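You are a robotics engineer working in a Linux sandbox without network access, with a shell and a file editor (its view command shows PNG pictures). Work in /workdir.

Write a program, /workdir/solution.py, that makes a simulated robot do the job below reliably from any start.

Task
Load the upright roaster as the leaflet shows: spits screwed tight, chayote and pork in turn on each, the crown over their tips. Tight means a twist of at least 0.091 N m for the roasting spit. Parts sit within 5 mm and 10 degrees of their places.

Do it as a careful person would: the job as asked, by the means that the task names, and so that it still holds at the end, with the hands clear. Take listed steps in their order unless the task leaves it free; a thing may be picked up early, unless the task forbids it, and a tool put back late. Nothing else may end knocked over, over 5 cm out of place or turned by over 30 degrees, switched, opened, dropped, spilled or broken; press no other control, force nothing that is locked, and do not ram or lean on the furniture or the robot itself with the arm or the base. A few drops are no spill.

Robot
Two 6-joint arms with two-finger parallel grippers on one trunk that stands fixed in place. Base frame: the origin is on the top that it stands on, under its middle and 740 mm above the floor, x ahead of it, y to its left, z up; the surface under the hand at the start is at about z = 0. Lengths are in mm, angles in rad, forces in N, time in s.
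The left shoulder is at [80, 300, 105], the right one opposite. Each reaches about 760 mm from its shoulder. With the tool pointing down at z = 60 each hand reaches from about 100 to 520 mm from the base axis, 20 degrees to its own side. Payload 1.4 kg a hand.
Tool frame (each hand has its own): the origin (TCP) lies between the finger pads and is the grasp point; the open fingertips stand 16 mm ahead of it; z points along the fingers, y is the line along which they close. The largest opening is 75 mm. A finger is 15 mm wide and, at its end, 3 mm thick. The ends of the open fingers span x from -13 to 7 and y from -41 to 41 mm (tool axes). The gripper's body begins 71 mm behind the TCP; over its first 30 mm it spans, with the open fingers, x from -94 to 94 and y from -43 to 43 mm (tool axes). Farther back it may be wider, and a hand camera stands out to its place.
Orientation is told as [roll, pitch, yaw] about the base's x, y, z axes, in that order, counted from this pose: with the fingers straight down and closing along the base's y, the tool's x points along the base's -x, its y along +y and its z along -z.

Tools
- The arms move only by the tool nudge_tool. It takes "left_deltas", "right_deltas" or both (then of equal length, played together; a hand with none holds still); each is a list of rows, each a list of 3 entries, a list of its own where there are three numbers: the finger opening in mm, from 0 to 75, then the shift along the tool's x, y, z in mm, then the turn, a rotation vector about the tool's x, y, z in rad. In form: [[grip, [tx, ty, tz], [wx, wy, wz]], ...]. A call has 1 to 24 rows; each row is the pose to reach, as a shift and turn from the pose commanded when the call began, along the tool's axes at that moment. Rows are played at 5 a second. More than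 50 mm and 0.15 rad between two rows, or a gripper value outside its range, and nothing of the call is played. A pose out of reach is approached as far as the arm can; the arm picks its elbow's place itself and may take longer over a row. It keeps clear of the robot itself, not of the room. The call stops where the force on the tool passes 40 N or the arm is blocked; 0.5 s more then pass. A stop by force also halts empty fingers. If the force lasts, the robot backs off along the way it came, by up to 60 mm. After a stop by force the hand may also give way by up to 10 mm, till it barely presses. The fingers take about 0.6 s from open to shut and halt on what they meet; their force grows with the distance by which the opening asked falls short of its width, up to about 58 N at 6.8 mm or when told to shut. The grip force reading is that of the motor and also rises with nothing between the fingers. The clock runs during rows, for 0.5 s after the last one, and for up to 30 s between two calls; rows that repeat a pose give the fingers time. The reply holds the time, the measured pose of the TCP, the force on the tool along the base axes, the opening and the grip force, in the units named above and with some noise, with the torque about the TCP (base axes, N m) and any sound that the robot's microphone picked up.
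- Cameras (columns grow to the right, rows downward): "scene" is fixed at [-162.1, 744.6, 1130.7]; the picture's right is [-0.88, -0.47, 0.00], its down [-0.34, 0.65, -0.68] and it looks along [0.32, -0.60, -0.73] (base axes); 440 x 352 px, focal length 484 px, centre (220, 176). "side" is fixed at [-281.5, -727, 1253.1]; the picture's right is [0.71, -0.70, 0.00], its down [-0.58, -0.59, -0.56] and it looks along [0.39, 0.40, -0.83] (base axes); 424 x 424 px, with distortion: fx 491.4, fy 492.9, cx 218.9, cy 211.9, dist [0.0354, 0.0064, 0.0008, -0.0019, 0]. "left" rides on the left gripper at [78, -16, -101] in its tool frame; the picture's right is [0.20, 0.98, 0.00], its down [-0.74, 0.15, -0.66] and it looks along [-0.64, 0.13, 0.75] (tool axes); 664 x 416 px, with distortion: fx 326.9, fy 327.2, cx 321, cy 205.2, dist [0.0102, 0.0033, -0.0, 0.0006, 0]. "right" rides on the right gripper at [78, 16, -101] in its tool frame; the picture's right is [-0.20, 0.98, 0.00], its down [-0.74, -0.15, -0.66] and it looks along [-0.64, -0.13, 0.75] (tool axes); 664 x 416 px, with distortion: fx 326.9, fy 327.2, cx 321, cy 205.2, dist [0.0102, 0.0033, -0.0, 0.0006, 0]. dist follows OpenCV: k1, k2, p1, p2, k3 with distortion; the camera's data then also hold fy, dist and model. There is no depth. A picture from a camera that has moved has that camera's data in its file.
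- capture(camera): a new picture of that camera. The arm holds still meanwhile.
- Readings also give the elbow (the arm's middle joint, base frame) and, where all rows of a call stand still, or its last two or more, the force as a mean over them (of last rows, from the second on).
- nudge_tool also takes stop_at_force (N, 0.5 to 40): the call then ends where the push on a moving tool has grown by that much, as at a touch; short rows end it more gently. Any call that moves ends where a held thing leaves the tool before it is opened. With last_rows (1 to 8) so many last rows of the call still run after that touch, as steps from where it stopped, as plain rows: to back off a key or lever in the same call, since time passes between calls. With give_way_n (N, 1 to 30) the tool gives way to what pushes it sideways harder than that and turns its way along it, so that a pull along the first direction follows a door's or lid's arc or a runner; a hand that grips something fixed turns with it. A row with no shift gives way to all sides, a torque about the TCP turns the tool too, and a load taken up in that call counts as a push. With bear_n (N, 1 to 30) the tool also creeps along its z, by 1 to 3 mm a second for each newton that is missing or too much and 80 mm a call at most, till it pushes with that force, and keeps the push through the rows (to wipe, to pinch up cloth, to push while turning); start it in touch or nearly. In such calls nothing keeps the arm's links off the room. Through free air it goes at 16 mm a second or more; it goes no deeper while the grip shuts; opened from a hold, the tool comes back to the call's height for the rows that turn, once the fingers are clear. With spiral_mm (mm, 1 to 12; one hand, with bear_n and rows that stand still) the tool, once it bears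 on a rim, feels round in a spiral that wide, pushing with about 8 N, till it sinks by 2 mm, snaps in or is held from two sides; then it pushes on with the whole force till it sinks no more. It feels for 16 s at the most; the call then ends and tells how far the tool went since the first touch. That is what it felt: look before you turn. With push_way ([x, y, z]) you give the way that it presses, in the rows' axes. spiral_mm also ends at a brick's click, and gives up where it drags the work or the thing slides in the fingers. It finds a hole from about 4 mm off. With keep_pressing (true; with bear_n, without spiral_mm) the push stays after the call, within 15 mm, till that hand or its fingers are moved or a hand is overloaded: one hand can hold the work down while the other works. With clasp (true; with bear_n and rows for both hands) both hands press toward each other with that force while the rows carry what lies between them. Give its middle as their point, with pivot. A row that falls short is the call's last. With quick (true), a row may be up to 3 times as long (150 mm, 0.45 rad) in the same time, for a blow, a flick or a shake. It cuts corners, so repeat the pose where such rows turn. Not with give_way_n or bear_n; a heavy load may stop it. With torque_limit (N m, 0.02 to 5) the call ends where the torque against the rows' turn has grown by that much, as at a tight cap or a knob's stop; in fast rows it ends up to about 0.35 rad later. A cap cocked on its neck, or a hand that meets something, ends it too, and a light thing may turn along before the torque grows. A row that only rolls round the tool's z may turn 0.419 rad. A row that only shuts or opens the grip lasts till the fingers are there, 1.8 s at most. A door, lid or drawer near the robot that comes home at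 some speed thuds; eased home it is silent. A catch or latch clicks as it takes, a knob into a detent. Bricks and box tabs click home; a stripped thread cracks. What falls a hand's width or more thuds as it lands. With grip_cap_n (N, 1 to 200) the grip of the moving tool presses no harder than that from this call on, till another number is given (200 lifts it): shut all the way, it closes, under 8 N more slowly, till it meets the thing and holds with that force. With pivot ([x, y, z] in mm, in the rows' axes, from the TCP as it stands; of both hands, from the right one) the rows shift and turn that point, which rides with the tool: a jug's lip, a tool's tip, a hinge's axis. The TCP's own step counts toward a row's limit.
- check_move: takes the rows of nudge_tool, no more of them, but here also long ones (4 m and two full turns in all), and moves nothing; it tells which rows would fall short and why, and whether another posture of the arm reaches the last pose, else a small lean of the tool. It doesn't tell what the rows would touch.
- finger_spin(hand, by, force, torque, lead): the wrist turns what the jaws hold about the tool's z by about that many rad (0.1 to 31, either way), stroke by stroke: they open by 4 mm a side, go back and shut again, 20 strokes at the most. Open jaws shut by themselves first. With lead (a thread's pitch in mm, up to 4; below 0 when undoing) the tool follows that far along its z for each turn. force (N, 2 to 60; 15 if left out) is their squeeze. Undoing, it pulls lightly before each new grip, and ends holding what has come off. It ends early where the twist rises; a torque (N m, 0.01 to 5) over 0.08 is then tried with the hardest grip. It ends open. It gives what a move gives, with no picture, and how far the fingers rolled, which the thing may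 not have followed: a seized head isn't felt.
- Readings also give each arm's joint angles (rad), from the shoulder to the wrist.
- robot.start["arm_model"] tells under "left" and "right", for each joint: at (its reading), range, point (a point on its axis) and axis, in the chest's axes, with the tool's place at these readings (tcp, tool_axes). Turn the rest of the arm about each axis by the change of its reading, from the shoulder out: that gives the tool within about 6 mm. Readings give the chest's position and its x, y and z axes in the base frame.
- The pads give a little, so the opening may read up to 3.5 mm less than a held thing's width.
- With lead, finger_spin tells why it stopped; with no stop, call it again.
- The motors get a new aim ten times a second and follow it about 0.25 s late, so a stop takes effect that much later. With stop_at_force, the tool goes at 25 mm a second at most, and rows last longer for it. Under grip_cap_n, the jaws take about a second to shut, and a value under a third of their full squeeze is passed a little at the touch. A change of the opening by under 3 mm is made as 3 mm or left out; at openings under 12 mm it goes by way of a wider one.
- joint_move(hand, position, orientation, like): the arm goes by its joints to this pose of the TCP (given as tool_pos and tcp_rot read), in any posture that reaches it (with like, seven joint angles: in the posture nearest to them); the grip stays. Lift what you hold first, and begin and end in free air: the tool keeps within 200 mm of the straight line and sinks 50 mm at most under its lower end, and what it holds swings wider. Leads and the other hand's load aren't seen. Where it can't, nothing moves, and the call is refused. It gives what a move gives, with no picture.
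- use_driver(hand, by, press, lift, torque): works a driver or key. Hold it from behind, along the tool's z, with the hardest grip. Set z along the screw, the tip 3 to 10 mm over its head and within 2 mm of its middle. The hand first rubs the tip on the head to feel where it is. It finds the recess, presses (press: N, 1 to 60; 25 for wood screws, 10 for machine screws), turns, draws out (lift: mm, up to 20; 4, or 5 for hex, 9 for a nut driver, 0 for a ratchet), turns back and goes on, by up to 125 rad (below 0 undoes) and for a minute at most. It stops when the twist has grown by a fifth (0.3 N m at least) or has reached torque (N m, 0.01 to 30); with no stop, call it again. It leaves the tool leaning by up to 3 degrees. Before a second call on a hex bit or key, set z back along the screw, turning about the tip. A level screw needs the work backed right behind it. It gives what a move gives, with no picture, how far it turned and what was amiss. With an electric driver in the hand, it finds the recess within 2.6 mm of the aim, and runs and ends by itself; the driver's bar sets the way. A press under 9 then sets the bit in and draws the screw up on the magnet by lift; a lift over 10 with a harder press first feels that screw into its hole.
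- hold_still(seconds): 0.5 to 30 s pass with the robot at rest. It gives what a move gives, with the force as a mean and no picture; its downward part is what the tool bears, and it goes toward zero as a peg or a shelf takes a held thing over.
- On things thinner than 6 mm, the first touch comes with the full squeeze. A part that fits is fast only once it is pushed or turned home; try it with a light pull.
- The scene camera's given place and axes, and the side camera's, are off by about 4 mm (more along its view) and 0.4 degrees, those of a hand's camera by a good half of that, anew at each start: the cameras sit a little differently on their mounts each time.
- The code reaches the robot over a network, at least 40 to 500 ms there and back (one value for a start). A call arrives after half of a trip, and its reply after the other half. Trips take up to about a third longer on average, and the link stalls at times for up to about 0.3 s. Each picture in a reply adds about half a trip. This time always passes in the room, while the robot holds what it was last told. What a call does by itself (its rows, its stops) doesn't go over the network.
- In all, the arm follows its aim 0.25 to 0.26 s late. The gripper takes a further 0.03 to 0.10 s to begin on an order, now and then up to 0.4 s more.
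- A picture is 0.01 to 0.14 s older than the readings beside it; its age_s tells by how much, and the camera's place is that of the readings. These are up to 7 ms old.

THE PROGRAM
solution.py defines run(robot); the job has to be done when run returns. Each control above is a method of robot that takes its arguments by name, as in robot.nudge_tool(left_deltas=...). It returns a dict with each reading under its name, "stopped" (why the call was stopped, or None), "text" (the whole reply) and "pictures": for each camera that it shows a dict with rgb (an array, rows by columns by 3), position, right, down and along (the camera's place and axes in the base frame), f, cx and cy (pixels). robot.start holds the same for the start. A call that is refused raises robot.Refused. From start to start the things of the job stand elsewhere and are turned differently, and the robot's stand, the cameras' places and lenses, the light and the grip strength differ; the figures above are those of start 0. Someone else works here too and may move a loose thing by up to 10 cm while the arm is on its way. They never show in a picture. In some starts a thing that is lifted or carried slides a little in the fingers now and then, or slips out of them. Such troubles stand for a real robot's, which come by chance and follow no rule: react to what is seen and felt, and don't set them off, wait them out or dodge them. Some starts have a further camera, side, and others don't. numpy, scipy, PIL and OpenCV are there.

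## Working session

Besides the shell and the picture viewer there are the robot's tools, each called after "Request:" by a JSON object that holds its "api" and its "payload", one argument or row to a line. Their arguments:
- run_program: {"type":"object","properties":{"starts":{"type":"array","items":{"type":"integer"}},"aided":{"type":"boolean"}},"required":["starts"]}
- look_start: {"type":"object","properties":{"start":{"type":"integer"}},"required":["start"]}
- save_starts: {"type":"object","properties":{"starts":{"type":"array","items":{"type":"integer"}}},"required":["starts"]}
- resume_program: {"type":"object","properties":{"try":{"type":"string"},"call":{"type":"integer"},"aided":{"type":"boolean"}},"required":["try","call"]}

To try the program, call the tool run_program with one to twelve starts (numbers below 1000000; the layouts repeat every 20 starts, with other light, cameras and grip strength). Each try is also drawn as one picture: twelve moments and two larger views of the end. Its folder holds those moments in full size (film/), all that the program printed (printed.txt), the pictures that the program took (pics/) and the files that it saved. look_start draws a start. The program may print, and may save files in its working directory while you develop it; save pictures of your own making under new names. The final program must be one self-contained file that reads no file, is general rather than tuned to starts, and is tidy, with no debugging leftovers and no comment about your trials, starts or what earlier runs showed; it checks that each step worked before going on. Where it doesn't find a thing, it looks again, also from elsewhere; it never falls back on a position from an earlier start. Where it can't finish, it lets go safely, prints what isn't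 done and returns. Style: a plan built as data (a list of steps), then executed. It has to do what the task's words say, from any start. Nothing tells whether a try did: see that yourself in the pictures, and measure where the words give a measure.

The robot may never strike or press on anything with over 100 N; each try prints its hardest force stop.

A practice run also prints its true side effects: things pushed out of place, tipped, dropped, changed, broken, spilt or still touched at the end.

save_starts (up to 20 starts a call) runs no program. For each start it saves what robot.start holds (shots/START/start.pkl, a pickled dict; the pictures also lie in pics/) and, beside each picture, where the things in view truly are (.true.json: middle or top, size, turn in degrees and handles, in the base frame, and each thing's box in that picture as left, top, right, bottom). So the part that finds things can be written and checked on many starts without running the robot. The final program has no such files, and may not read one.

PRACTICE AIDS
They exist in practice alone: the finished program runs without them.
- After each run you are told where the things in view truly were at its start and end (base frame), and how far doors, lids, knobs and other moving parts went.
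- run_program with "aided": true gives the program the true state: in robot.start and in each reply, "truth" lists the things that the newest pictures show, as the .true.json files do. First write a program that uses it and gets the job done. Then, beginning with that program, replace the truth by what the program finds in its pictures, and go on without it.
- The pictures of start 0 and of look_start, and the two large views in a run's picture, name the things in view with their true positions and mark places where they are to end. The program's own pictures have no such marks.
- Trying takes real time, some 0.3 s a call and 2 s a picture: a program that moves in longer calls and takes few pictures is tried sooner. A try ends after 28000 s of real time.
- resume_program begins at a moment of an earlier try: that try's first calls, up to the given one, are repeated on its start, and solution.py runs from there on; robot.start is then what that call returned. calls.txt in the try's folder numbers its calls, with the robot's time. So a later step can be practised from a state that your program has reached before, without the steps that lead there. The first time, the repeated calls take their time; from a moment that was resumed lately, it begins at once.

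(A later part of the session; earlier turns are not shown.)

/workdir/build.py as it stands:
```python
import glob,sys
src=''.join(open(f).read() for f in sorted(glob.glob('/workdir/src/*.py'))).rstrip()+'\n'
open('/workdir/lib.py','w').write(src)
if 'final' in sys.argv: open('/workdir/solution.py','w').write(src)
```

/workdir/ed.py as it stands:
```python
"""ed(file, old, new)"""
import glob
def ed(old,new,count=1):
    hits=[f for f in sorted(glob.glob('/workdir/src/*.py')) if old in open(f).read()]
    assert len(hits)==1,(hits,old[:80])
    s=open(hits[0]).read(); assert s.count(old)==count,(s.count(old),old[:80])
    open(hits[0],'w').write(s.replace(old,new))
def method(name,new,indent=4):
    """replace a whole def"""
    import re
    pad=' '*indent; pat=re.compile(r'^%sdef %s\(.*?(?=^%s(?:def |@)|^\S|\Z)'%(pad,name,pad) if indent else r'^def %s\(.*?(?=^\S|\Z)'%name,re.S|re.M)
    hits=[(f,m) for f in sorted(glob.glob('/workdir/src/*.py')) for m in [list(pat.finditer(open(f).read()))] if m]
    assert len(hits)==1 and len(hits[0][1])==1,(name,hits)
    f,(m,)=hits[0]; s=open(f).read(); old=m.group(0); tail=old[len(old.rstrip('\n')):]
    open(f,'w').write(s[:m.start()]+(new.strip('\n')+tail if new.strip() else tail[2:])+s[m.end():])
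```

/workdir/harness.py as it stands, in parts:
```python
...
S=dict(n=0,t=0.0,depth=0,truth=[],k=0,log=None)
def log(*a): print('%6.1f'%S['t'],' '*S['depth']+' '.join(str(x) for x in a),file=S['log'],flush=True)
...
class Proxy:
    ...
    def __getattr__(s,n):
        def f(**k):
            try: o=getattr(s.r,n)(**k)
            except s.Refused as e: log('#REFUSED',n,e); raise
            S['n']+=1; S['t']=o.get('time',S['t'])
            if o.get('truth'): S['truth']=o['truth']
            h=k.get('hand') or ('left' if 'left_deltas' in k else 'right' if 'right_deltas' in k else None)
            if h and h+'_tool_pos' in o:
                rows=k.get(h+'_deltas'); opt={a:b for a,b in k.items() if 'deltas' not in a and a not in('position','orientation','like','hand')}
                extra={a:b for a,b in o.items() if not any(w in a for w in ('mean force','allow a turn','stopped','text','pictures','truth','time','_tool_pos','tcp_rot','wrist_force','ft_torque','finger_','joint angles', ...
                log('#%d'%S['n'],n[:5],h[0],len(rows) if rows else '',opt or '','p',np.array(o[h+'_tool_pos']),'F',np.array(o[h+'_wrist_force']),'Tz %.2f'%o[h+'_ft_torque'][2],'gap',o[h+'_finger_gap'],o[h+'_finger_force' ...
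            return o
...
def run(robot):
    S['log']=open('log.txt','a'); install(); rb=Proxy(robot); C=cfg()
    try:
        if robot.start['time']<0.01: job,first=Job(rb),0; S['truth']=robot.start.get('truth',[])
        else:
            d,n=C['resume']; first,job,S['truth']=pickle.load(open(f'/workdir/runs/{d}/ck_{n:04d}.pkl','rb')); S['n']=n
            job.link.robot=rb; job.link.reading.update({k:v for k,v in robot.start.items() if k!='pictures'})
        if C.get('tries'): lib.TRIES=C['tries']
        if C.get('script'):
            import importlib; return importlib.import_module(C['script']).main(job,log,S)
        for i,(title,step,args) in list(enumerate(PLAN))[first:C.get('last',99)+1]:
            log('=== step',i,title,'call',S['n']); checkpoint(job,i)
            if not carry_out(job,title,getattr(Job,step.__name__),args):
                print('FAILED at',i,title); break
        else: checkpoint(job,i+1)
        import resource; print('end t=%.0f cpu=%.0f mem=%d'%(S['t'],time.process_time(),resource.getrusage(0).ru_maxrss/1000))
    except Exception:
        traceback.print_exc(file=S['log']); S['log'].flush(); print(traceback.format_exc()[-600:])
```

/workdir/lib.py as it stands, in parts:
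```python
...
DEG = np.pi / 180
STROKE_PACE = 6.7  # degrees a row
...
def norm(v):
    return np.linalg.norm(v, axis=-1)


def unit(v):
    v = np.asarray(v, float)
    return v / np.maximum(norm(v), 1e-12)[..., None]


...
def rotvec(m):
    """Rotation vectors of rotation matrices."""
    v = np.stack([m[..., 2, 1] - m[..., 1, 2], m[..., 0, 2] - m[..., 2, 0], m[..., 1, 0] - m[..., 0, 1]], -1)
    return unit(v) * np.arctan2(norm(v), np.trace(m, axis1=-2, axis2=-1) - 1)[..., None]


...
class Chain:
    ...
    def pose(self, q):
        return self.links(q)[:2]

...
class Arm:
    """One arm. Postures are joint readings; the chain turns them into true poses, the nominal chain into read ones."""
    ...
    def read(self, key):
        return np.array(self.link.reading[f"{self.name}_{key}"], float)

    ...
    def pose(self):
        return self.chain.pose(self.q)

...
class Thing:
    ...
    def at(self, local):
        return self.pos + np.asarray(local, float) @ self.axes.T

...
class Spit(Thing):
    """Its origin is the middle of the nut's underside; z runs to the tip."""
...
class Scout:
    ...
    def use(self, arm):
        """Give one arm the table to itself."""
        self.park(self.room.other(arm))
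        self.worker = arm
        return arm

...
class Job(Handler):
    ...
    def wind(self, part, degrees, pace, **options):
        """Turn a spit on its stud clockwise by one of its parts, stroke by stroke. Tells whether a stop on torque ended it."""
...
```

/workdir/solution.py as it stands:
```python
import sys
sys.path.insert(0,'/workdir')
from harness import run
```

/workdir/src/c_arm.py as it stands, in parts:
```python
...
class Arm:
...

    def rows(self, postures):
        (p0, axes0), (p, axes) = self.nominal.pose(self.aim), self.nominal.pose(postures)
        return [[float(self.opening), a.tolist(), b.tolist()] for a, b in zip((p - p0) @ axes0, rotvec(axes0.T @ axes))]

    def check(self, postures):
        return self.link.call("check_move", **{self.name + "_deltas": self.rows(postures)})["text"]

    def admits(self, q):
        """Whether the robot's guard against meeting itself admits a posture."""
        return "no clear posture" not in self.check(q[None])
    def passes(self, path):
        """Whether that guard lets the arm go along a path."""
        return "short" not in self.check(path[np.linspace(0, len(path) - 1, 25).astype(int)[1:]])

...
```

Request:
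{"api": "run_program", "payload": {
  "starts": [61,64,65,66,67,68,72,76],
  "aided": true
}}

```text
start 61: the program ran to its end; ended at 4003 s after 6611 calls; force stops 0; side effects: none; picture: runs/048_start61/film.png
truly, at the start (base frame, mm): roaster foot middle [349.0, 18.0, 11.0], turned -90.0 degrees; chayote round middle [244.0, 179.0, 19.0], turned -91.0 degrees; pork round middle [156.0, -415.0, 9.0], turned 172.0 degrees; chayote round middle [324.0, 380.0, 19.0], turned -90.0 degrees; pork round middle [424.0, -383.0, 19.0], turned -67.0 degrees; chayote round middle [176.0, 211.0, 9.0], turned -95.0 degrees; pork round middle [229.0, -174.0, 19.0], turned -92.0 degrees; chayote round middle [160.0, 401.0, 9.0], turned 60.0 degrees; pork round middle [329.0, -309.0, 19.0], turned 8.0 degrees; chayote round middle [275.0, 297.0, 19.0], turned -115.0 degrees; pork round middle [217.0, -361.0, 19.0], turned -7.0 degrees; chayote round middle [170.0, 300.0, 9.0], turned -70.0 degrees; pork round middle [324.0, -370.0, 19.0], turned -90.0 degrees; roaster crown middle [455.0, -240.0, 25.0], turned -96.0 degrees; roasting spit middle [457.0, 370.0, 20.0], turned 71.0 degrees; roasting spit middle [387.0, 405.0, 20.0], turned 49.0 degrees
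truly, at the end (base frame, mm): roaster foot middle [380.0, 18.0, 11.0], turned -107.0 degrees; chayote round middle [369.0, 68.0, 39.0], turned 10.0 degrees; pork round middle [342.0, -17.0, 89.0], turned 92.0 degrees; chayote round middle [430.0, 4.0, 39.0], turned 138.0 degrees; pork round middle [431.0, 3.0, 55.0], turned -9.0 degrees; chayote round middle [370.0, 68.0, 72.0], turned 158.0 degrees; pork round middle [370.0, 69.0, 55.0], turned -50.0 degrees; chayote round middle [431.0, 4.0, 72.0], turned 40.0 degrees; pork round middle [430.0, 2.0, 89.0], turned -26.0 degrees; chayote round middle [343.0, -18.0, 39.0], turned 108.0 degrees; pork round middle [370.0, 68.0, 89.0], turned -9.0 degrees; chayote round middle [341.0, -18.0, 72.0], turned 52.0 degrees; pork round middle [344.0, -17.0, 55.0], turned -108.0 degrees; roaster crown middle [377.0, 31.0, 113.0], turned 12.0 degrees; roasting spit middle [342.0, -17.0, 64.0], turned 15.0 degrees; roasting spit middle [369.0, 69.0, 64.0], turned -180.0 degrees
screw spit 1 tight: the left hand was stopped: stopped in row 18 (left hand): the arm was blocked; the commanded pose is now the measured one
screw spit 1 tight: the right hand gets no view
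screw spit 2 tight: the left hand gets no view
screw spit 3 tight: the right hand gets no view
screw spit 3 tight: the left hand gets no view
screw spit 3 tight: no clear way for the left hand
put a chayote round on spit 3 (layer 3): the left hand gets no view
put a pork round on spit 3 (layer 4): the right hand gets no view
end t=4003 cpu=355 mem=363

start 64: the program ran to its end; ended at 3584 s after 7280 calls; force stops 0; side effects: none; picture: runs/048_start64/film.png
truly, at the start (base frame, mm): roaster foot middle [344.0, 55.0, 11.0], turned -90.0 degrees; chayote round middle [244.0, 430.0, 19.0], turned -90.0 degrees; pork round middle [262.0, -122.0, 19.0], turned -23.0 degrees; chayote round middle [307.0, 433.0, 19.0], turned 28.0 degrees; pork round middle [324.0, -160.0, 19.0], turned -90.0 degrees; chayote round middle [167.0, 191.0, 9.0], turned -58.0 degrees; pork round middle [189.0, -156.0, 15.0], turned -58.0 degrees; chayote round middle [148.0, 299.0, 9.0], turned -25.0 degrees; pork round middle [324.0, -240.0, 19.0], turned -90.0 degrees; chayote round middle [176.0, 460.0, 9.0], turned -155.0 degrees; pork round middle [184.0, -256.0, 14.0], turned -8.0 degrees; chayote round middle [256.0, 235.0, 19.0], turned -130.0 degrees; pork round middle [390.0, -333.0, 19.0], turned -123.0 degrees; roaster crown middle [422.0, -167.0, 25.0], turned -96.0 degrees; roasting spit middle [533.0, 296.0, 17.0], turned -1.0 degrees; roasting spit middle [400.0, 367.0, 20.0], turned 2.0 degrees
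truly, at the end (base frame, mm): roaster foot middle [344.0, 54.0, 11.0], turned -91.0 degrees; chayote round middle [319.0, 100.0, 39.0], turned 179.0 degrees; pork round middle [319.0, 100.0, 55.0], turned 73.0 degrees; chayote round middle [395.0, 55.0, 39.0], turned 57.0 degrees; pork round middle [318.0, 9.0, 55.0], turned -77.0 degrees; chayote round middle [319.0, 99.0, 72.0], turned -133.0 degrees; pork round middle [395.0, 55.0, 55.0], turned -75.0 degrees; chayote round middle [316.0, 9.0, 72.0], turned -118.0 degrees; pork round middle [318.0, 98.0, 89.0], turned 50.0 degrees; chayote round middle [396.0, 54.0, 72.0], turned -176.0 degrees; pork round middle [316.0, 10.0, 89.0], turned 83.0 degrees; chayote round middle [317.0, 10.0, 39.0], turned -55.0 degrees; pork round middle [397.0, 54.0, 89.0], turned -123.0 degrees; roaster crown middle [357.0, 54.0, 113.0], turned -90.0 degrees; roasting spit middle [317.0, 10.0, 64.0], turned 147.0 degrees; roasting spit middle [396.0, 54.0, 64.0], turned 137.0 degrees
put a pork round on spit 2 (layer 2): the left hand lost its hold
put a pork round on spit 2 (layer 2): no pork round could be brought within reach
put a chayote round on spit 1 (layer 3): the left hand gets no view
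put a chayote round on spit 3 (layer 3): the left hand gets no view
put a pork round on spit 3 (layer 4): the right hand gets no view
end t=3583 cpu=331 mem=345

start 65: the program ran to its end; ended at 2905 s after 3913 calls; force stops 0; side effects: none; picture: runs/048_start65/film.png
truly, at the start (base frame, mm): roaster foot middle [344.0, -45.0, 11.0], turned -90.0 degrees; chayote round middle [306.0, 239.0, 19.0], turned -34.0 degrees; pork round middle [151.0, -244.0, 9.0], turned 165.0 degrees; chayote round middle [303.0, 359.0, 19.0], turned 160.0 degrees; pork round middle [324.0, -260.0, 19.0], turned -90.0 degrees; chayote round middle [206.0, 257.0, 19.0], turned 180.0 degrees; pork round middle [277.0, -200.0, 19.0], turned 110.0 degrees; chayote round middle [182.0, 340.0, 14.0], turned -111.0 degrees; pork round middle [324.0, -340.0, 19.0], turned -90.0 degrees; chayote round middle [172.0, 123.0, 9.0], turned -156.0 degrees; pork round middle [176.0, -388.0, 9.0], turned -41.0 degrees; chayote round middle [280.0, 92.0, 16.0], turned -65.0 degrees; pork round middle [324.0, -420.0, 19.0], turned -90.0 degrees; roaster crown middle [443.0, -387.0, 25.0], turned -18.0 degrees; roasting spit middle [540.0, 341.0, 15.0], turned -17.0 degrees; roasting spit middle [395.0, 205.0, 20.0], turned 171.0 degrees
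truly, at the end (base frame, mm): roaster foot middle [344.0, -46.0, 11.0], turned -91.0 degrees; chayote round middle [319.0, 0.0, 39.0], turned 26.0 degrees; pork round middle [319.0, -91.0, 89.0], turned -30.0 degrees; chayote round middle [395.0, -46.0, 72.0], turned 170.0 degrees; pork round middle [395.0, -46.0, 55.0], turned -15.0 degrees; chayote round middle [319.0, -1.0, 72.0], turned -106.0 degrees; pork round middle [319.0, -91.0, 55.0], turned 139.0 degrees; chayote round middle [319.0, -90.0, 72.0], turned -60.0 degrees; pork round middle [318.0, -1.0, 55.0], turned -121.0 degrees; chayote round middle [317.0, -91.0, 39.0], turned -141.0 degrees; pork round middle [317.0, -1.0, 89.0], turned -27.0 degrees; chayote round middle [396.0, -47.0, 39.0], turned -130.0 degrees; pork round middle [396.0, -48.0, 89.0], turned -52.0 degrees; roaster crown middle [358.0, -46.0, 113.0], turned -91.0 degrees; roasting spit middle [319.0, -1.0, 64.0], turned 47.0 degrees; roasting spit middle [396.0, -46.0, 64.0], turned 3.0 degrees
screw spit 1 tight: the right hand gets no view
set spit 3 on its stud: the right hand gets no view
put a pork round on spit 1 (layer 2): the right hand lost its hold
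put a pork round on spit 1 (layer 2): the right hand lost its hold
put a chayote round on spit 3 (layer 3): the left hand gets no view
end t=2905 cpu=235 mem=334

start 66: the program ran to its end; ended at 2539 s after 6027 calls; force stops 0; side effects: none; picture: runs/048_start66/film.png
truly, at the start (base frame, mm): roaster foot middle [338.0, -52.0, 11.0], turned -97.0 degrees; chayote round middle [200.0, 290.0, 19.0], turned -126.0 degrees; pork round middle [215.0, -201.0, 19.0], turned 14.0 degrees; chayote round middle [294.0, 342.0, 19.0], turned -75.0 degrees; pork round middle [429.0, -414.0, 19.0], turned -152.0 degrees; chayote round middle [167.0, 367.0, 9.0], turned -176.0 degrees; pork round middle [169.0, -469.0, 9.0], turned 144.0 degrees; chayote round middle [258.0, 129.0, 19.0], turned -2.0 degrees; pork round middle [324.0, -340.0, 19.0], turned -90.0 degrees; chayote round middle [230.0, 215.0, 19.0], turned 83.0 degrees; pork round middle [168.0, -369.0, 9.0], turned 74.0 degrees; chayote round middle [161.0, 153.0, 9.0], turned -42.0 degrees; pork round middle [324.0, -420.0, 19.0], turned -90.0 degrees; roaster crown middle [460.0, -287.0, 25.0], turned -92.0 degrees; roasting spit middle [376.0, 231.0, 20.0], turned 90.0 degrees; roasting spit middle [417.0, 298.0, 20.0], turned 92.0 degrees
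truly, at the end (base frame, mm): roaster foot middle [339.0, -54.0, 11.0], turned -97.0 degrees; chayote round middle [319.0, -5.0, 73.0], turned -73.0 degrees; pork round middle [391.0, -62.0, 56.0], turned 110.0 degrees; chayote round middle [308.0, -95.0, 39.0], turned -51.0 degrees; pork round middle [429.0, -414.0, 19.0], turned -152.0 degrees; chayote round middle [306.0, -96.0, 73.0], turned -89.0 degrees; pork round middle [169.0, -469.0, 9.0], turned 144.0 degrees; chayote round middle [317.0, -6.0, 39.0], turned -98.0 degrees; pork round middle [307.0, -95.0, 56.0], turned -67.0 degrees; chayote round middle [391.0, -60.0, 73.0], turned 46.0 degrees; pork round middle [168.0, -369.0, 9.0], turned 74.0 degrees; chayote round middle [390.0, -61.0, 39.0], turned -79.0 degrees; pork round middle [318.0, -7.0, 56.0], turned 53.0 degrees; roaster crown middle [460.0, -287.0, 25.0], turned -92.0 degrees; roasting spit middle [319.0, -6.0, 64.0], turned 61.0 degrees; roasting spit middle [390.0, -60.0, 64.0], turned 48.0 degrees
screw spit 1 tight: the right hand gets no view
screw spit 2 tight: the left hand gets no view
put a chayote round on spit 3 (layer 3): the left hand was stopped: stopped in row 21 (left hand): the arm was blocked (arm near the robot's body); the commanded pose is now the measured one
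put a chayote round on spit 3 (layer 3): the left hand gets no view
put a chayote round on spit 3 (layer 3): the left hand lost its hold
put a chayote round on spit 3 (layer 3): no chayote round is to be seen
put a chayote round on spit 3 (layer 3): no chayote round is to be seen
put a chayote round on spit 3 (layer 3): no chayote round is to be seen
put a chayote round on spit 3 (layer 3): no chayote round is to be seen
put a chayote round on spit 3 (layer 3): no chayote round is to be seen
FAILED at 15 put a chayote round on spit 3 (layer 3)
end t=2538 cpu=298 mem=357

start 67: the program ran to its end; ended at 3466 s after 15162 calls; force stops 0; side effects: none; picture: runs/048_start67/film.png
truly, at the start (base frame, mm): roaster foot middle [361.0, -103.0, 11.0], turned 94.0 degrees; chayote round middle [298.0, 275.0, 19.0], turned 117.0 degrees; pork round middle [176.0, -309.0, 9.0], turned 135.0 degrees; chayote round middle [155.0, 183.0, 9.0], turned -135.0 degrees; pork round middle [394.0, -496.0, 19.0], turned -81.0 degrees; chayote round middle [165.0, 65.0, 9.0], turned -6.0 degrees; pork round middle [186.0, -401.0, 15.0], turned -144.0 degrees; chayote round middle [237.0, 99.0, 19.0], turned 84.0 degrees; pork round middle [324.0, -390.0, 19.0], turned -90.0 degrees; chayote round middle [225.0, 198.0, 19.0], turned -162.0 degrees; pork round middle [224.0, -488.0, 19.0], turned -2.0 degrees; chayote round middle [310.0, 107.0, 19.0], turned 167.0 degrees; pork round middle [331.0, -500.0, 19.0], turned 11.0 degrees; roaster crown middle [492.0, -394.0, 25.0], turned -10.0 degrees; roasting spit middle [519.0, 246.0, 17.0], turned 3.0 degrees; roasting spit middle [475.0, 142.0, 20.0], turned 169.0 degrees
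truly, at the end (base frame, mm): roaster foot middle [362.0, -105.0, 11.0], turned 94.0 degrees; chayote round middle [383.0, -58.0, 73.0], turned -15.0 degrees; pork round middle [176.0, -309.0, 9.0], turned 135.0 degrees; chayote round middle [142.0, 245.0, 9.0], turned -138.0 degrees; pork round middle [394.0, -496.0, 19.0], turned -81.0 degrees; chayote round middle [383.0, -59.0, 39.0], turned -46.0 degrees; pork round middle [186.0, -401.0, 15.0], turned -144.0 degrees; chayote round middle [309.0, -109.0, 39.0], turned 59.0 degrees; pork round middle [383.0, -59.0, 56.0], turned 49.0 degrees; chayote round middle [310.0, -110.0, 73.0], turned -173.0 degrees; pork round middle [310.0, -110.0, 56.0], turned 108.0 degrees; chayote round middle [390.0, -149.0, 39.0], turned 127.0 degrees; pork round middle [389.0, -149.0, 56.0], turned 59.0 degrees; roaster crown middle [493.0, -394.0, 25.0], turned -11.0 degrees; roasting spit middle [310.0, -109.0, 64.0], turned -23.0 degrees; roasting spit middle [391.0, -148.0, 64.0], turned 15.0 degrees
screw spit 3 tight: the right hand gets no view
put a chayote round on spit 1 (layer 3): the chayote round is not where it was
put a chayote round on spit 3 (layer 3): no chayote round could be brought within reach
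put a chayote round on spit 3 (layer 3): no chayote round could be brought within reach
put a chayote round on spit 3 (layer 3): no chayote round could be brought within reach
put a chayote round on spit 3 (layer 3): no chayote round could be brought within reach
put a chayote round on spit 3 (layer 3): no chayote round could be brought within reach
put a chayote round on spit 3 (layer 3): no chayote round could be brought within reach
put a chayote round on spit 3 (layer 3): no chayote round could be brought within reach
put a chayote round on spit 3 (layer 3): no chayote round could be brought within reach
FAILED at 15 put a chayote round on spit 3 (layer 3)
end t=3443 cpu=576 mem=282

start 68: the program ran to its end; ended at 1831 s after 3531 calls; force stops 0; side effects: none; picture: runs/048_start68/film.png
truly, at the start (base frame, mm): roaster foot middle [365.0, -171.0, 11.0], turned -176.0 degrees; chayote round middle [180.0, 241.0, 14.0], turned 117.0 degrees; pork round middle [263.0, -367.0, 19.0], turned 100.0 degrees; chayote round middle [180.0, 61.0, 14.0], turned -56.0 degrees; pork round middle [326.0, -327.0, 19.0], turned -16.0 degrees; chayote round middle [320.0, 240.0, 19.0], turned -171.0 degrees; pork round middle [221.0, -503.0, 19.0], turned -123.0 degrees; chayote round middle [300.0, 74.0, 19.0], turned 125.0 degrees; pork round middle [324.0, -440.0, 19.0], turned -90.0 degrees; chayote round middle [225.0, -12.0, 15.0], turned 107.0 degrees; pork round middle [212.0, -583.0, 15.0], turned 116.0 degrees; chayote round middle [209.0, 159.0, 19.0], turned -45.0 degrees; pork round middle [419.0, -537.0, 19.0], turned -43.0 degrees; roaster crown middle [436.0, -393.0, 25.0], turned -110.0 degrees; roasting spit middle [417.0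, 273.0, 16.0], turned 90.0 degrees; roasting spit middle [513.0, 112.0, 14.0], turned -55.0 degrees
truly, at the end (base frame, mm): roaster foot middle [365.0, -173.0, 11.0], turned -178.0 degrees; chayote round middle [319.0, -149.0, 72.0], turned 8.0 degrees; pork round middle [318.0, -149.0, 89.0], turned 163.0 degrees; chayote round middle [319.0, -149.0, 39.0], turned 126.0 degrees; pork round middle [319.0, -148.0, 55.0], turned 16.0 degrees; chayote round middle [367.0, -225.0, 72.0], turned -166.0 degrees; pork round middle [410.0, -146.0, 89.0], turned -134.0 degrees; chayote round middle [368.0, -225.0, 39.0], turned 81.0 degrees; pork round middle [368.0, -224.0, 55.0], turned -28.0 degrees; chayote round middle [410.0, -146.0, 39.0], turned 94.0 degrees; pork round middle [409.0, -145.0, 55.0], turned -134.0 degrees; chayote round middle [408.0, -146.0, 72.0], turned -101.0 degrees; pork round middle [366.0, -225.0, 89.0], turned 5.0 degrees; roaster crown middle [376.0, -167.0, 113.0], turned -58.0 degrees; roasting spit middle [367.0, -225.0, 64.0], turned 0.0 degrees; roasting spit middle [320.0, -148.0, 64.0], turned 10.0 degrees
screw spit 1 tight: the right hand gets no view
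end t=1831 cpu=189 mem=502

start 72: the program ran to its end; ended at 2242 s after 3089 calls; force stops 0; side effects: none; picture: runs/048_start72/film.png
truly, at the start (base frame, mm): roaster foot middle [344.0, 155.0, 11.0], turned -90.0 degrees; chayote round middle [173.0, 384.0, 9.0], turned -117.0 degrees; pork round middle [239.0, -107.0, 19.0], turned -113.0 degrees; chayote round middle [165.0, 580.0, 9.0], turned 167.0 degrees; pork round middle [324.0, -60.0, 19.0], turned -90.0 degrees; chayote round middle [153.0, 488.0, 9.0], turned 6.0 degrees; pork round middle [172.0, -98.0, 9.0], turned 132.0 degrees; chayote round middle [152.0, 301.0, 9.0], turned 123.0 degrees; pork round middle [329.0, -172.0, 19.0], turned -119.0 degrees; chayote round middle [290.0, 519.0, 19.0], turned -36.0 degrees; pork round middle [175.0, 15.0, 9.0], turned 160.0 degrees; chayote round middle [233.0, 310.0, 19.0], turned 6.0 degrees; pork round middle [349.0, -240.0, 19.0], turned 104.0 degrees; roaster crown middle [457.0, -167.0, 25.0], turned -87.0 degrees; roasting spit middle [438.0, 518.0, 20.0], turned 109.0 degrees; roasting spit middle [384.0, 560.0, 20.0], turned 79.0 degrees
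truly, at the end (base frame, mm): roaster foot middle [345.0, 156.0, 11.0], turned -89.0 degrees; chayote round middle [318.0, 201.0, 72.0], turned -101.0 degrees; pork round middle [320.0, 110.0, 55.0], turned -81.0 degrees; chayote round middle [396.0, 157.0, 39.0], turned 91.0 degrees; pork round middle [396.0, 156.0, 89.0], turned -44.0 degrees; chayote round middle [319.0, 111.0, 39.0], turned -113.0 degrees; pork round middle [319.0, 200.0, 55.0], turned 115.0 degrees; chayote round middle [320.0, 111.0, 72.0], turned 176.0 degrees; pork round middle [318.0, 201.0, 89.0], turned -133.0 degrees; chayote round middle [318.0, 201.0, 39.0], turned -95.0 degrees; pork round middle [397.0, 156.0, 55.0], turned -173.0 degrees; chayote round middle [397.0, 157.0, 72.0], turned -82.0 degrees; pork round middle [320.0, 109.0, 89.0], turned 75.0 degrees; roaster crown middle [358.0, 156.0, 113.0], turned -89.0 degrees; roasting spit middle [318.0, 200.0, 64.0], turned -147.0 degrees; roasting spit middle [320.0, 110.0, 64.0], turned 35.0 degrees
put a chayote round on spit 3 (layer 3): the left hand gets no view
end t=2242 cpu=161 mem=429

start 76: the program ran to its end; ended at 2414 s after 4306 calls; force stops 0; side effects: none; picture: runs/048_start76/film.png
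truly, at the start (base frame, mm): roaster foot middle [351.0, -49.0, 11.0], turned -95.0 degrees; chayote round middle [153.0, 303.0, 9.0], turned 84.0 degrees; pork round middle [213.0, -194.0, 19.0], turned -166.0 degrees; chayote round middle [242.0, 350.0, 19.0], turned -11.0 degrees; pork round middle [324.0, -217.0, 19.0], turned -70.0 degrees; chayote round middle [291.0, 252.0, 19.0], turned -143.0 degrees; pork round middle [265.0, -354.0, 19.0], turned -173.0 degrees; chayote round middle [156.0, 376.0, 9.0], turned 173.0 degrees; pork round middle [356.0, -288.0, 19.0], turned 146.0 degrees; chayote round middle [227.0, 128.0, 19.0], turned -144.0 degrees; pork round middle [317.0, -448.0, 19.0], turned -107.0 degrees; chayote round middle [324.0, 170.0, 19.0], turned -90.0 degrees; pork round middle [432.0, -407.0, 19.0], turned -58.0 degrees; roaster crown middle [452.0, -310.0, 25.0], turned -90.0 degrees; roasting spit middle [457.0, 255.0, 20.0], turned 86.0 degrees; roasting spit middle [396.0, 273.0, 20.0], turned 112.0 degrees
truly, at the end (base frame, mm): roaster foot middle [351.0, -50.0, 11.0], turned -95.0 degrees; chayote round middle [153.0, 303.0, 9.0], turned 84.0 degrees; pork round middle [404.0, -55.0, 56.0], turned 90.0 degrees; chayote round middle [403.0, -56.0, 73.0], turned -163.0 degrees; pork round middle [323.0, -93.0, 56.0], turned -44.0 degrees; chayote round middle [321.0, -93.0, 39.0], turned 157.0 degrees; pork round middle [266.0, -353.0, 19.0], turned -173.0 degrees; chayote round middle [329.0, -3.0, 73.0], turned 155.0 degrees; pork round middle [357.0, -288.0, 19.0], turned 146.0 degrees; chayote round middle [403.0, -55.0, 39.0], turned -178.0 degrees; pork round middle [330.0, -3.0, 56.0], turned -66.0 degrees;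 chayote round middle [329.0, -2.0, 39.0], turned -50.0 degrees; pork round middle [433.0, -407.0, 19.0], turned -58.0 degrees; roaster crown middle [453.0, -310.0, 25.0], turned -90.0 degrees; roasting spit middle [329.0, -3.0, 64.0], turned 48.0 degrees; roasting spit middle [403.0, -54.0, 64.0], turned 37.0 degrees
screw spit 1 tight: the right hand gets no view
screw spit 2 tight: the right hand gets no view
screw spit 2 tight: the left hand gets no view
put a chayote round on spit 3 (layer 1): the left hand lost its hold
put a chayote round on spit 3 (layer 3): no chayote round could be brought within reach
put a chayote round on spit 3 (layer 3): no chayote round could be brought within reach
put a chayote round on spit 3 (layer 3): no chayote round could be brought within reach
put a chayote round on spit 3 (layer 3): no chayote round could be brought within reach
put a chayote round on spit 3 (layer 3): no chayote round could be brought within reach
put a chayote round on spit 3 (layer 3): no chayote round could be brought within reach
put a chayote round on spit 3 (layer 3): no chayote round could be brought within reach
put a chayote round on spit 3 (layer 3): no chayote round could be brought within reach
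FAILED at 15 put a chayote round on spit 3 (layer 3)
end t=2414 cpu=270 mem=268
```

```bash
cd /workdir; sed -n '400,404p' runs/048_start68/calls.txt | cut -c1-300; grep -n -m1 -B8 "gets no view" runs/048_start68/log.txt | cut -c1-200; ls runs/048_start68 | head -20 | tr '\n' ' '
```

```text
400 288.2 s check_move
401 288.3 s check_move
402 288.5 s check_move
403 288.6 s check_move
404 288.7 s check_move
215- 268.7  > wind spit@[ 408.8 -140.8    9. ] tilt0 yaw35 1300 6.70
216- 268.7   > stroke_room left spit@[ 408.8 -140.8    9. ] tilt0 yaw35
217- 268.7   < stroke_room [arr,arr] cpu0.1
218- 268.7   > stroke_room right spit@[ 408.8 -140.8    9. ] tilt0 yaw35
219- 268.7   < stroke_room [arr,arr] cpu0.2
220- 268.7   > take_hold right spit@[ 408.8 -140.8    9. ] tilt0 yaw35 arr
221- 268.7    > examine right spit@[ 408.8 -140.8    9. ] tilt0 yaw35 [ 408.1 -140.3  149. ] arr
222- 268.7     > peek right [ 408.1 -140.3  149. ] arr arr
223: 268.7     < peek TROUBLE the right hand gets no view
calls.txt ck_0000.pkl ck_0179.pkl ck_0254.pkl ck_0988.pkl ck_1063.pkl ck_1128.pkl ck_1236.pkl ck_1301.pkl ck_2466.pkl ck_2497.pkl ck_2531.pkl ck_2561.pkl ck_2594.pkl ck_2628.pkl ck_2661.pkl ck_2709.pkl ck_2745.pkl ck_3434.pkl ck_3466.pkl 
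```

```bash
cd /workdir && python3 - <<'E'
s=open('harness.py').read()
s=s.replace("""            if o.get('truth'): S['truth']=o['truth']
""","""            if o.get('truth'): S['truth']=o['truth']
            if n=='check_move' and 'every row' not in o['text']:
                S['cm']=S.get('cm',0)+1
                if S['cm']<4 or S['cm']%100==0: log('#%d check'%S['n'],S['cm'],len(list(k.values())[0]),o['text'][:260])
            elif n!='check_move': S['cm']=0
""")
s=s.replace("""            job.link.robot=rb; job.link.reading""","""            job.link.robot=rb; job.link.reading""")
open('harness.py','w').write(s)
E
cat > x_route.py <<'E'
from lib import *
def main(job,log,S):
    r=job.room.roaster; arm=job.arms[1]
    log('q',[a.q/DEG for a in job.arms],[a.pose()[0] for a in job.arms])
    job.use(arm); log('q',[a.q/DEG for a in job.arms])
    part=Spit(r.at(r.STUDS[0])+Z,r.axes)
    lib_passes=Arm.passes; n=[0]
    def passes(self,path):
        n[0]+=1
        if n[0]>3: raise KeyboardInterrupt
        log('path',len(path),path[0]/DEG,path[-1]/DEG); S['cm']=0; return lib_passes(self,path)
    Arm.passes=passes
    try: job.wind(part,1300,STROKE_PACE)
    except KeyboardInterrupt: pass
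E
echo '{"resume":["048_start68",254],"script":"x_route"}' > cfg.json
```

```text
(no output)
```

Request:
{"api": "resume_program", "payload": {
  "try": "runs/048_start68",
  "call": 254
}}

```text
start 68: the program ran to its end; ended at 271 s after 4 calls; force stops 0; side effects: none; picture: runs/049_start68/film.png
truly, at the start (base frame, mm): roaster foot middle [365.0, -171.0, 11.0], turned -176.0 degrees; chayote round middle [180.0, 241.0, 14.0], turned 117.0 degrees; pork round middle [263.0, -367.0, 19.0], turned 100.0 degrees; chayote round middle [180.0, 61.0, 14.0], turned -56.0 degrees; pork round middle [326.0, -327.0, 19.0], turned -16.0 degrees; chayote round middle [320.0, 240.0, 19.0], turned -171.0 degrees; pork round middle [221.0, -503.0, 19.0], turned -123.0 degrees; chayote round middle [300.0, 74.0, 19.0], turned 125.0 degrees; pork round middle [324.0, -440.0, 19.0], turned -90.0 degrees; chayote round middle [225.0, -12.0, 15.0], turned 107.0 degrees; pork round middle [212.0, -583.0, 15.0], turned 116.0 degrees; chayote round middle [209.0, 159.0, 19.0], turned -45.0 degrees; pork round middle [419.0, -537.0, 19.0], turned -43.0 degrees; roaster crown middle [436.0, -393.0, 25.0], turned -110.0 degrees; roasting spit middle [417.0, 273.0, 16.0], turned 90.0 degrees; roasting spit middle [513.0, 112.0, 14.0], turned -55.0 degrees
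truly, at the end (base frame, mm): roaster foot middle [365.0, -172.0, 11.0], turned -177.0 degrees; chayote round middle [180.0, 241.0, 14.0], turned 117.0 degrees; pork round middle [263.0, -367.0, 19.0], turned 100.0 degrees; chayote round middle [180.0, 61.0, 14.0], turned -56.0 degrees; pork round middle [326.0, -327.0, 19.0], turned -16.0 degrees; chayote round middle [320.0, 240.0, 19.0], turned -171.0 degrees; pork round middle [221.0, -503.0, 19.0], turned -123.0 degrees; chayote round middle [300.0, 74.0, 19.0], turned 125.0 degrees; pork round middle [324.0, -440.0, 19.0], turned -90.0 degrees; chayote round middle [225.0, -12.0, 15.0], turned 107.0 degrees; pork round middle [212.0, -583.0, 15.0], turned 116.0 degrees; chayote round middle [209.0, 159.0, 19.0], turned -45.0 degrees; pork round middle [419.0, -537.0, 19.0], turned -43.0 degrees; roaster crown middle [436.0, -393.0, 25.0], turned -110.0 degrees; roasting spit middle [417.0, 273.0, 16.0], turned 90.0 degrees; roasting spit middle [513.0, 112.0, 14.0], turned -55.0 degrees
```

```bash
cd /workdir && cut -c1-330 runs/049_start68/log.txt | grep -E "check|path| q "
```

```text
   0.0 q [array([-55.6, -13.5, 110.1,  68.6,  89.3,  -0.6]), array([ 15.8,  18.1,  79.9,  77.8,  84.6, 102.5])] [array([188.7, 488.7, 155.8]), array([ 408.1, -141.9,  147.8])]
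   0.0 q [array([-55.6, -13.5, 110.1,  68.6,  89.3,  -0.6]), array([ 15.8,  18.1,  79.9,  77.8,  84.6, 102.5])]
   0.0     #255 check 1 1 right hand would fall short: row 1 (row 1: joint 6 at its end (1 is at the shoulder); short by 6.0 mm and 2.007 rad; another posture of the arm reaches the last pose)
   0.0     path 150 [ 15.8  18.1  79.9  77.8  84.6 102.5] [  33.4   17.6   79.7   79.2   95.1 -110.5]
   0.0     #256 check 1 24 right hand would fall short: row 19, 20, 21, 22, 23, 24 (row 19: joint 6 at its end (1 is at the shoulder); short by 4.0 mm and 2.793 rad; another posture of the arm reaches the last pose)
   0.0     path 154 [ 15.8  18.1  79.9  77.8  84.6 102.5] [  33.4   17.6   79.7   79.2   95.1 -110.5]
   0.0     #257 check 1 24 right hand would fall short: row 19, 20, 21, 22, 23, 24 (row 19: joint 6 at its end (1 is at the shoulder); short by 4.0 mm and 2.74 rad; another posture of the arm reaches the last pose)
   0.0     path 154 [ 15.8  18.1  79.9  77.8  84.6 102.5] [  33.4   17.6   79.7   79.2   95.1 -110.5]
   0.0     #258 check 1 24 right hand would fall short: row 19, 20, 21, 22, 23, 24 (row 19: joint 6 at its end (1 is at the shoulder); short by 4.0 mm and 2.74 rad; another posture of the arm reaches the last pose)
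```

```bash
cd /workdir && python3 - <<'E'
from ed import *
method('rows','''
    def rows(self, postures):
        """Postures as shifts and turns from the command; the turns run on past a half turn."""
        (p0, axes0), (p, axes) = self.nominal.pose(self.aim), self.nominal.pose(postures)
        turns = rotvec(axes0.T @ axes)
        for before, turn in zip(turns, turns[1:]):
            turn -= 2 * np.pi * unit(turn) * (norm(turn - before) > np.pi)
        return [[float(self.opening), a.tolist(), b.tolist()] for a, b in zip((p - p0) @ axes0, turns)]
''')
ed('''return "short" not in self.check(''','''return "robot's body" not in self.check(''')
E
python3 build.py; b(){ grep -n -B$3 -m${4:-1} -E "$2" runs/048_start$1/log.txt | tail -$(($3+1)) | sed 's/  */ /g' | cut -d- -f2- | cut -c1-230; echo; }; b 61 "was blocked" 8; b 66 "was blocked" 8;  b 66 "lost its hold" 9; grep -A14 -m1 "lost its hold" runs/048_start66/log.txt | grep -E "look_round|stock"
```

```text
 345.4 #269 nudge l 24 p [406.4 3.6 101.8] F [-10.2 8.1 0.5] Tz -0.01 gap 6.0 57.5 
 346.6 #270 nudge l 2 p [410.6 -0.6 101.9] F [-17.3 11.1 0.2] Tz -0.04 gap 6.0 56.9 
 346.6 OFF left [ 4.7 -4.6 -0.3] dq [ 0. -0.4 0.8 -2.9 -0.4 4.3] q [ 39. 41.8 51.7 84.3 71.2 -100.3] slack 0.01
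 348.0 #271 nudge l 2 {'grip_cap_n': 200} p [413.9 -3.5 102.9] F [ 1.2 -1.7 -0.1] Tz -0.04 gap 20.0 0.1 
 353.6 #272 nudge l 24 p [399.7 3.2 106.6] F [-2.2 2.1 -1.9] Tz -0.01 gap 20.0 0.1 
 357.9 #273 nudge l 18 p [398.8 -3. 105.1] F [-2.1 3.3 -2.1] Tz -0.04 gap 20.0 0.0 
 360.1 #274 nudge l 6 {'grip_cap_n': 200} p [402.6 -6.5 105.6] F [ 1.7 -0.2 0.5] Tz 0.00 gap 6.2 56.9 
 365.6 #275 nudge l 24 p [408.6 1.4 107.6] F [ 0.2 0.5 -1.3] Tz 0.07 gap 6.0 57.1 
1.4 104.7] F [-3.1 1.9 3.9] Tz -0.03 gap 6.2 57.3 stopped in row 18 (left hand): the arm was blocked; the commanded pose is now the measured one {'stops so far': 1}

1845.1 === step 15 put a chayote round on spit 3 (layer 3) call 3558
1845.1 > slip_on Chayote 2
1845.1 > fetch Chayote 2
1845.1 > loose Chayote
1845.1 < loose [chayo@[165.9 374.2 8.5] tilt0 yaw0] cpu0.0
1845.1 > take_hold left chayo@[165.9 374.2 8.5] tilt0 yaw0 arr
1845.1 > examine left chayo@[165.9 374.2 8.5] tilt0 yaw0 [163.8 377.9 45.6] arr
1845.1 > peek left [163.8 377.9 45.6] arr arr
0.5 -0.9 -1.2] Tz 0.01 gap 74.7 0.1 stopped in row 21 (left hand): the arm was blocked (arm near the robot's body); the commanded pose is now the measured one {'stops so far': 1}

2049.8 > settle [307.8 -92.4 145.7] arr [ 4.4 0.1 10.3]
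2052.0 #4853 nudge l 7 p [311.1 -94.8 147. ] F [-0.5 -0.8 0.8] Tz 0.05 gap 39.2 2.2 {'stops so far': 1}
2052.0 < settle [-0.7 -0.2 0.7] cpu0.0
2052.0 > lower [307.8 -92.4 125.7] arr 20.00 0.00 5.00
2056.4 #4854 nudge l 19 {'stop_at_force': 5.0} p [311.3 -94.3 124.9] F [-0.7 0.4 -2.3] Tz -0.02 gap 39.2 1.4 {'stops so far': 1}
2056.4 > sight_held left view4855
2056.4 fit fits/4855_075_chayo chayo@[307.2 -91.9 113.2] tilt2 yaw-127 moved [0.1 0.2 0.3] turn [-1.6 -2. -0. ] share 0.55 vs truth [0.2 2.1 1.2] tilt1 yaw-93
2056.4 < sight_held chayo@[307.2 -91.9 113.2] tilt2 yaw-127 cpu0.1
2058.7 #4856 nudge l 9 {'stop_at_force': 6} p [311.3 -94.8 100.3] F [-1.4 2.6 -1.7] Tz -0.02 gap 29.2 0.1 stopped in row 6 (left hand): the held thing left the tool; the commanded pose is now the measured one {'stops so far': 1}
1610:2058.7 < slip_on TROUBLE the left hand lost its hold
```

```bash
cd /workdir && grep -A12 -m1 "> peek left \[163.8 377.9" runs/048_start66/log.txt | sed 's/  */ /g' | cut -c1-200; for s in 64 65 76; do grep -B400 "left the tool" runs/048_start$s/log.txt | grep -E "grip_cap_n': 3|left the tool|> grasp" | grep -B2 "left the tool" | sed 's/  */ /g' | cut -c1-150; done; sed -n '/=== step 2 /,/was blocked/p' runs/048_start61/log.txt | grep -E "#|fit|take_hold" | sed 's/  */ /g; s/nudge//; s/{.*}//' | cut -c1-130 | tail -26
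```

```text
1845.1 > peek left [163.8 377.9 45.6] arr arr
1850.9 #3564 nudge l 22 p [162.4 372.2 87.7] F [-0.5 -0.9 -1.2] Tz 0.01 gap 74.7 0.1 stopped in row 21 (left hand): the arm was blocked (arm near the robot's body); the commanded pose is now the measu
1851.7 #3565 joint l p [161.7 371. 88.5] F [0.6 0.8 0.5] Tz 0.02 gap 74.7 0.0 {'stops so far': 1}
1851.7 < peek TROUBLE the left hand was stopped: stopped in row 21 (left hand): the arm was blocked (arm near the robot's body); the commanded pose is now the measured one
1851.7 < examine TROUBLE the left hand was stopped: stopped in row 21 (left hand): the arm was blocked (arm near the robot's body); the commanded pose is now the measured one
1851.7 < take_hold TROUBLE the left hand was stopped: stopped in row 21 (left hand): the arm was blocked (arm near the robot's body); the commanded pose is now the measured one
1851.7 < fetch TROUBLE the left hand was stopped: stopped in row 21 (left hand): the arm was blocked (arm near the robot's body); the commanded pose is now the measured one
1851.7 < slip_on TROUBLE the left hand was stopped: stopped in row 21 (left hand): the arm was blocked (arm near the robot's body); the commanded pose is now the measured one
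1851.7 > recover
1852.6 #3566 nudge l 2 {'grip_cap_n': 200} p [161.9 371.2 88.5] F [ 1.1 -0.3 0.1] Tz 0.01 gap 74.7 0.1 {'stops so far': 1}
1854.0 #3567 nudge l 4 p [163.9 372.7 109.9] F [-1.7 -1.2 -1.6] Tz -0.01 gap 74.7 0.1 {'stops so far': 1}
1854.0 > look_round [165.9 374.2 0. ]
1859.8 #3570 nudge l 24 p [219.4 326.2 149.3] F [0.8 1.3 0.9] Tz -0.04 gap 74.7 0.0 {'stops so far': 1}
2151.9 > grasp left pork @[ 261.8 -122.5 19.9] tilt0 yaw-0
2154.8 #3732 nudge l 6 {'grip_cap_n': 3} p [ 261.7 -120.1 35.3] F [ 1. -2.2 -0.7] Tz 0.00 gap 38.6 2.8 
2160.8 #3737 nudge l 14 p [284.3 -83.8 161. ] F [-0.4 -0.6 -0.2] Tz 0.00 gap 9.9 0.0 stopped in row 6 (left hand): the held thing left the tool; the c
1884.6 > grasp right pork @[ 328.1 -419.9 21.9] tilt0 yaw0
1887.5 #2073 nudge r 6 {'grip_cap_n': 3} p [ 324.1 -417.7 28. ] F [1. 0.2 0.5] Tz 0.01 gap 39.6 3.6 
1892.9 #2077 nudge r 14 p [ 422. -226.9 123.2] F [0.6 0.1 0.5] Tz 0.02 gap 18.4 0.0 stopped in row 8 (right hand): the held thing left the tool; the c
2018.1 > grasp right pork @[ 397.9 -322. 21.1] tilt0 yaw0
2021.0 #2442 nudge r 6 {'grip_cap_n': 3} p [ 392.1 -319.5 26. ] F [ 1.1 -0.7 -0.3] Tz 0.00 gap 38.5 5.1 
2026.5 #2446 nudge r 11 p [ 416.5 -103.3 142.6] F [2.3 0.6 1.5] Tz -0.01 gap 16.6 0.2 stopped in row 8 (right hand): the held thing left the tool; the
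1779.8 > grasp left chayo@[285.3 255.3 20.4] tilt0 yaw0
1782.8 #3534 nudge l 6 {'grip_cap_n': 3} p [285.1 256.7 29.8] F [ 0.6 -0.2 1.3] Tz 0.01 gap 37.4 7.3 
1788.6 #3539 nudge l 24 p [335.3 99.5 161. ] F [-1. 1.2 -1.2] Tz 0.03 gap 18.7 0.0 stopped in row 13 (left hand): the held thing left the tool; the co
 322.5 > take_hold left spit@[400.2 14.3 9. ] tilt0 yaw-0 arr
 329.1 #259  l 20 p [398. 2.1 155.8] F [ 1.8 -1. 0.2] Tz 0.02 gap 75.0 0.1 
 329.1 fit fits/260_008_spit spit@[402.9 15.5 9. ] tilt0 yaw-0 moved [2.6 1.2 0. ] turn [0. 0. 0.] share 0.39 
 332.1 #264  l 5 p [398.5 5.6 154.5] F [ 4.2 -3.4 1.8] Tz -0.03 gap 24.0 0.0 
 333.3 #265  l 2 p [400.5 5. 156.5] F [ 3.2 -1.3 0.6] Tz 0.01 gap 24.0 0.1 
 335.9 #266  l 9  p [399.8 4.5 111. ] F [ 3.4 -2.4 1.4] Tz -0.01 gap 24.0 0.0 
 337.7 #267  l 5  p [399.7 4.3 106.2] F [ 1.3 -1.4 0.6] Tz -0.03 gap 24.0 0.0 
 339.9 #268  l 6  p [400.2 4.7 106.1] F [1.2 0.1 0.2] Tz -0.01 gap 6.0 57.0 
 339.9 < take_hold [6,32] cpu1.1
 345.4 #269  l 24 p [406.4 3.6 101.8] F [-10.2 8.1 0.5] Tz -0.01 gap 6.0 57.5 
 346.6 #270  l 2 p [410.6 -0.6 101.9] F [-17.3 11.1 0.2] Tz -0.04 gap 6.0 56.9 
 348.0 #271  l 2  p [413.9 -3.5 102.9] F [ 1.2 -1.7 -0.1] Tz -0.04 gap 20.0 0.1 
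 353.6 #272  l 24 p [399.7 3.2 106.6] F [-2.2 2.1 -1.9] Tz -0.01 gap 20.0 0.1 
 357.9 #273  l 18 p [398.8 -3. 105.1] F [-2.1 3.3 -2.1] Tz -0.04 gap 20.0 0.0 
 360.1 #274  l 6  p [402.6 -6.5 105.6] F [ 1.7 -0.2 0.5] Tz 0.00 gap 6.2 56.9 
 365.6 #275  l 24 p [408.6 1.4 107.6] F [ 0.2 0.5 -1.3] Tz 0.07 gap 6.0 57.1 
 370.5 #276  l 18 p [414. -1.4 104.7] F [-3.1 1.9 3.9] Tz -0.03 gap 6.2 57.3 stopped in row 18 (left hand): the arm was blocked; t
```

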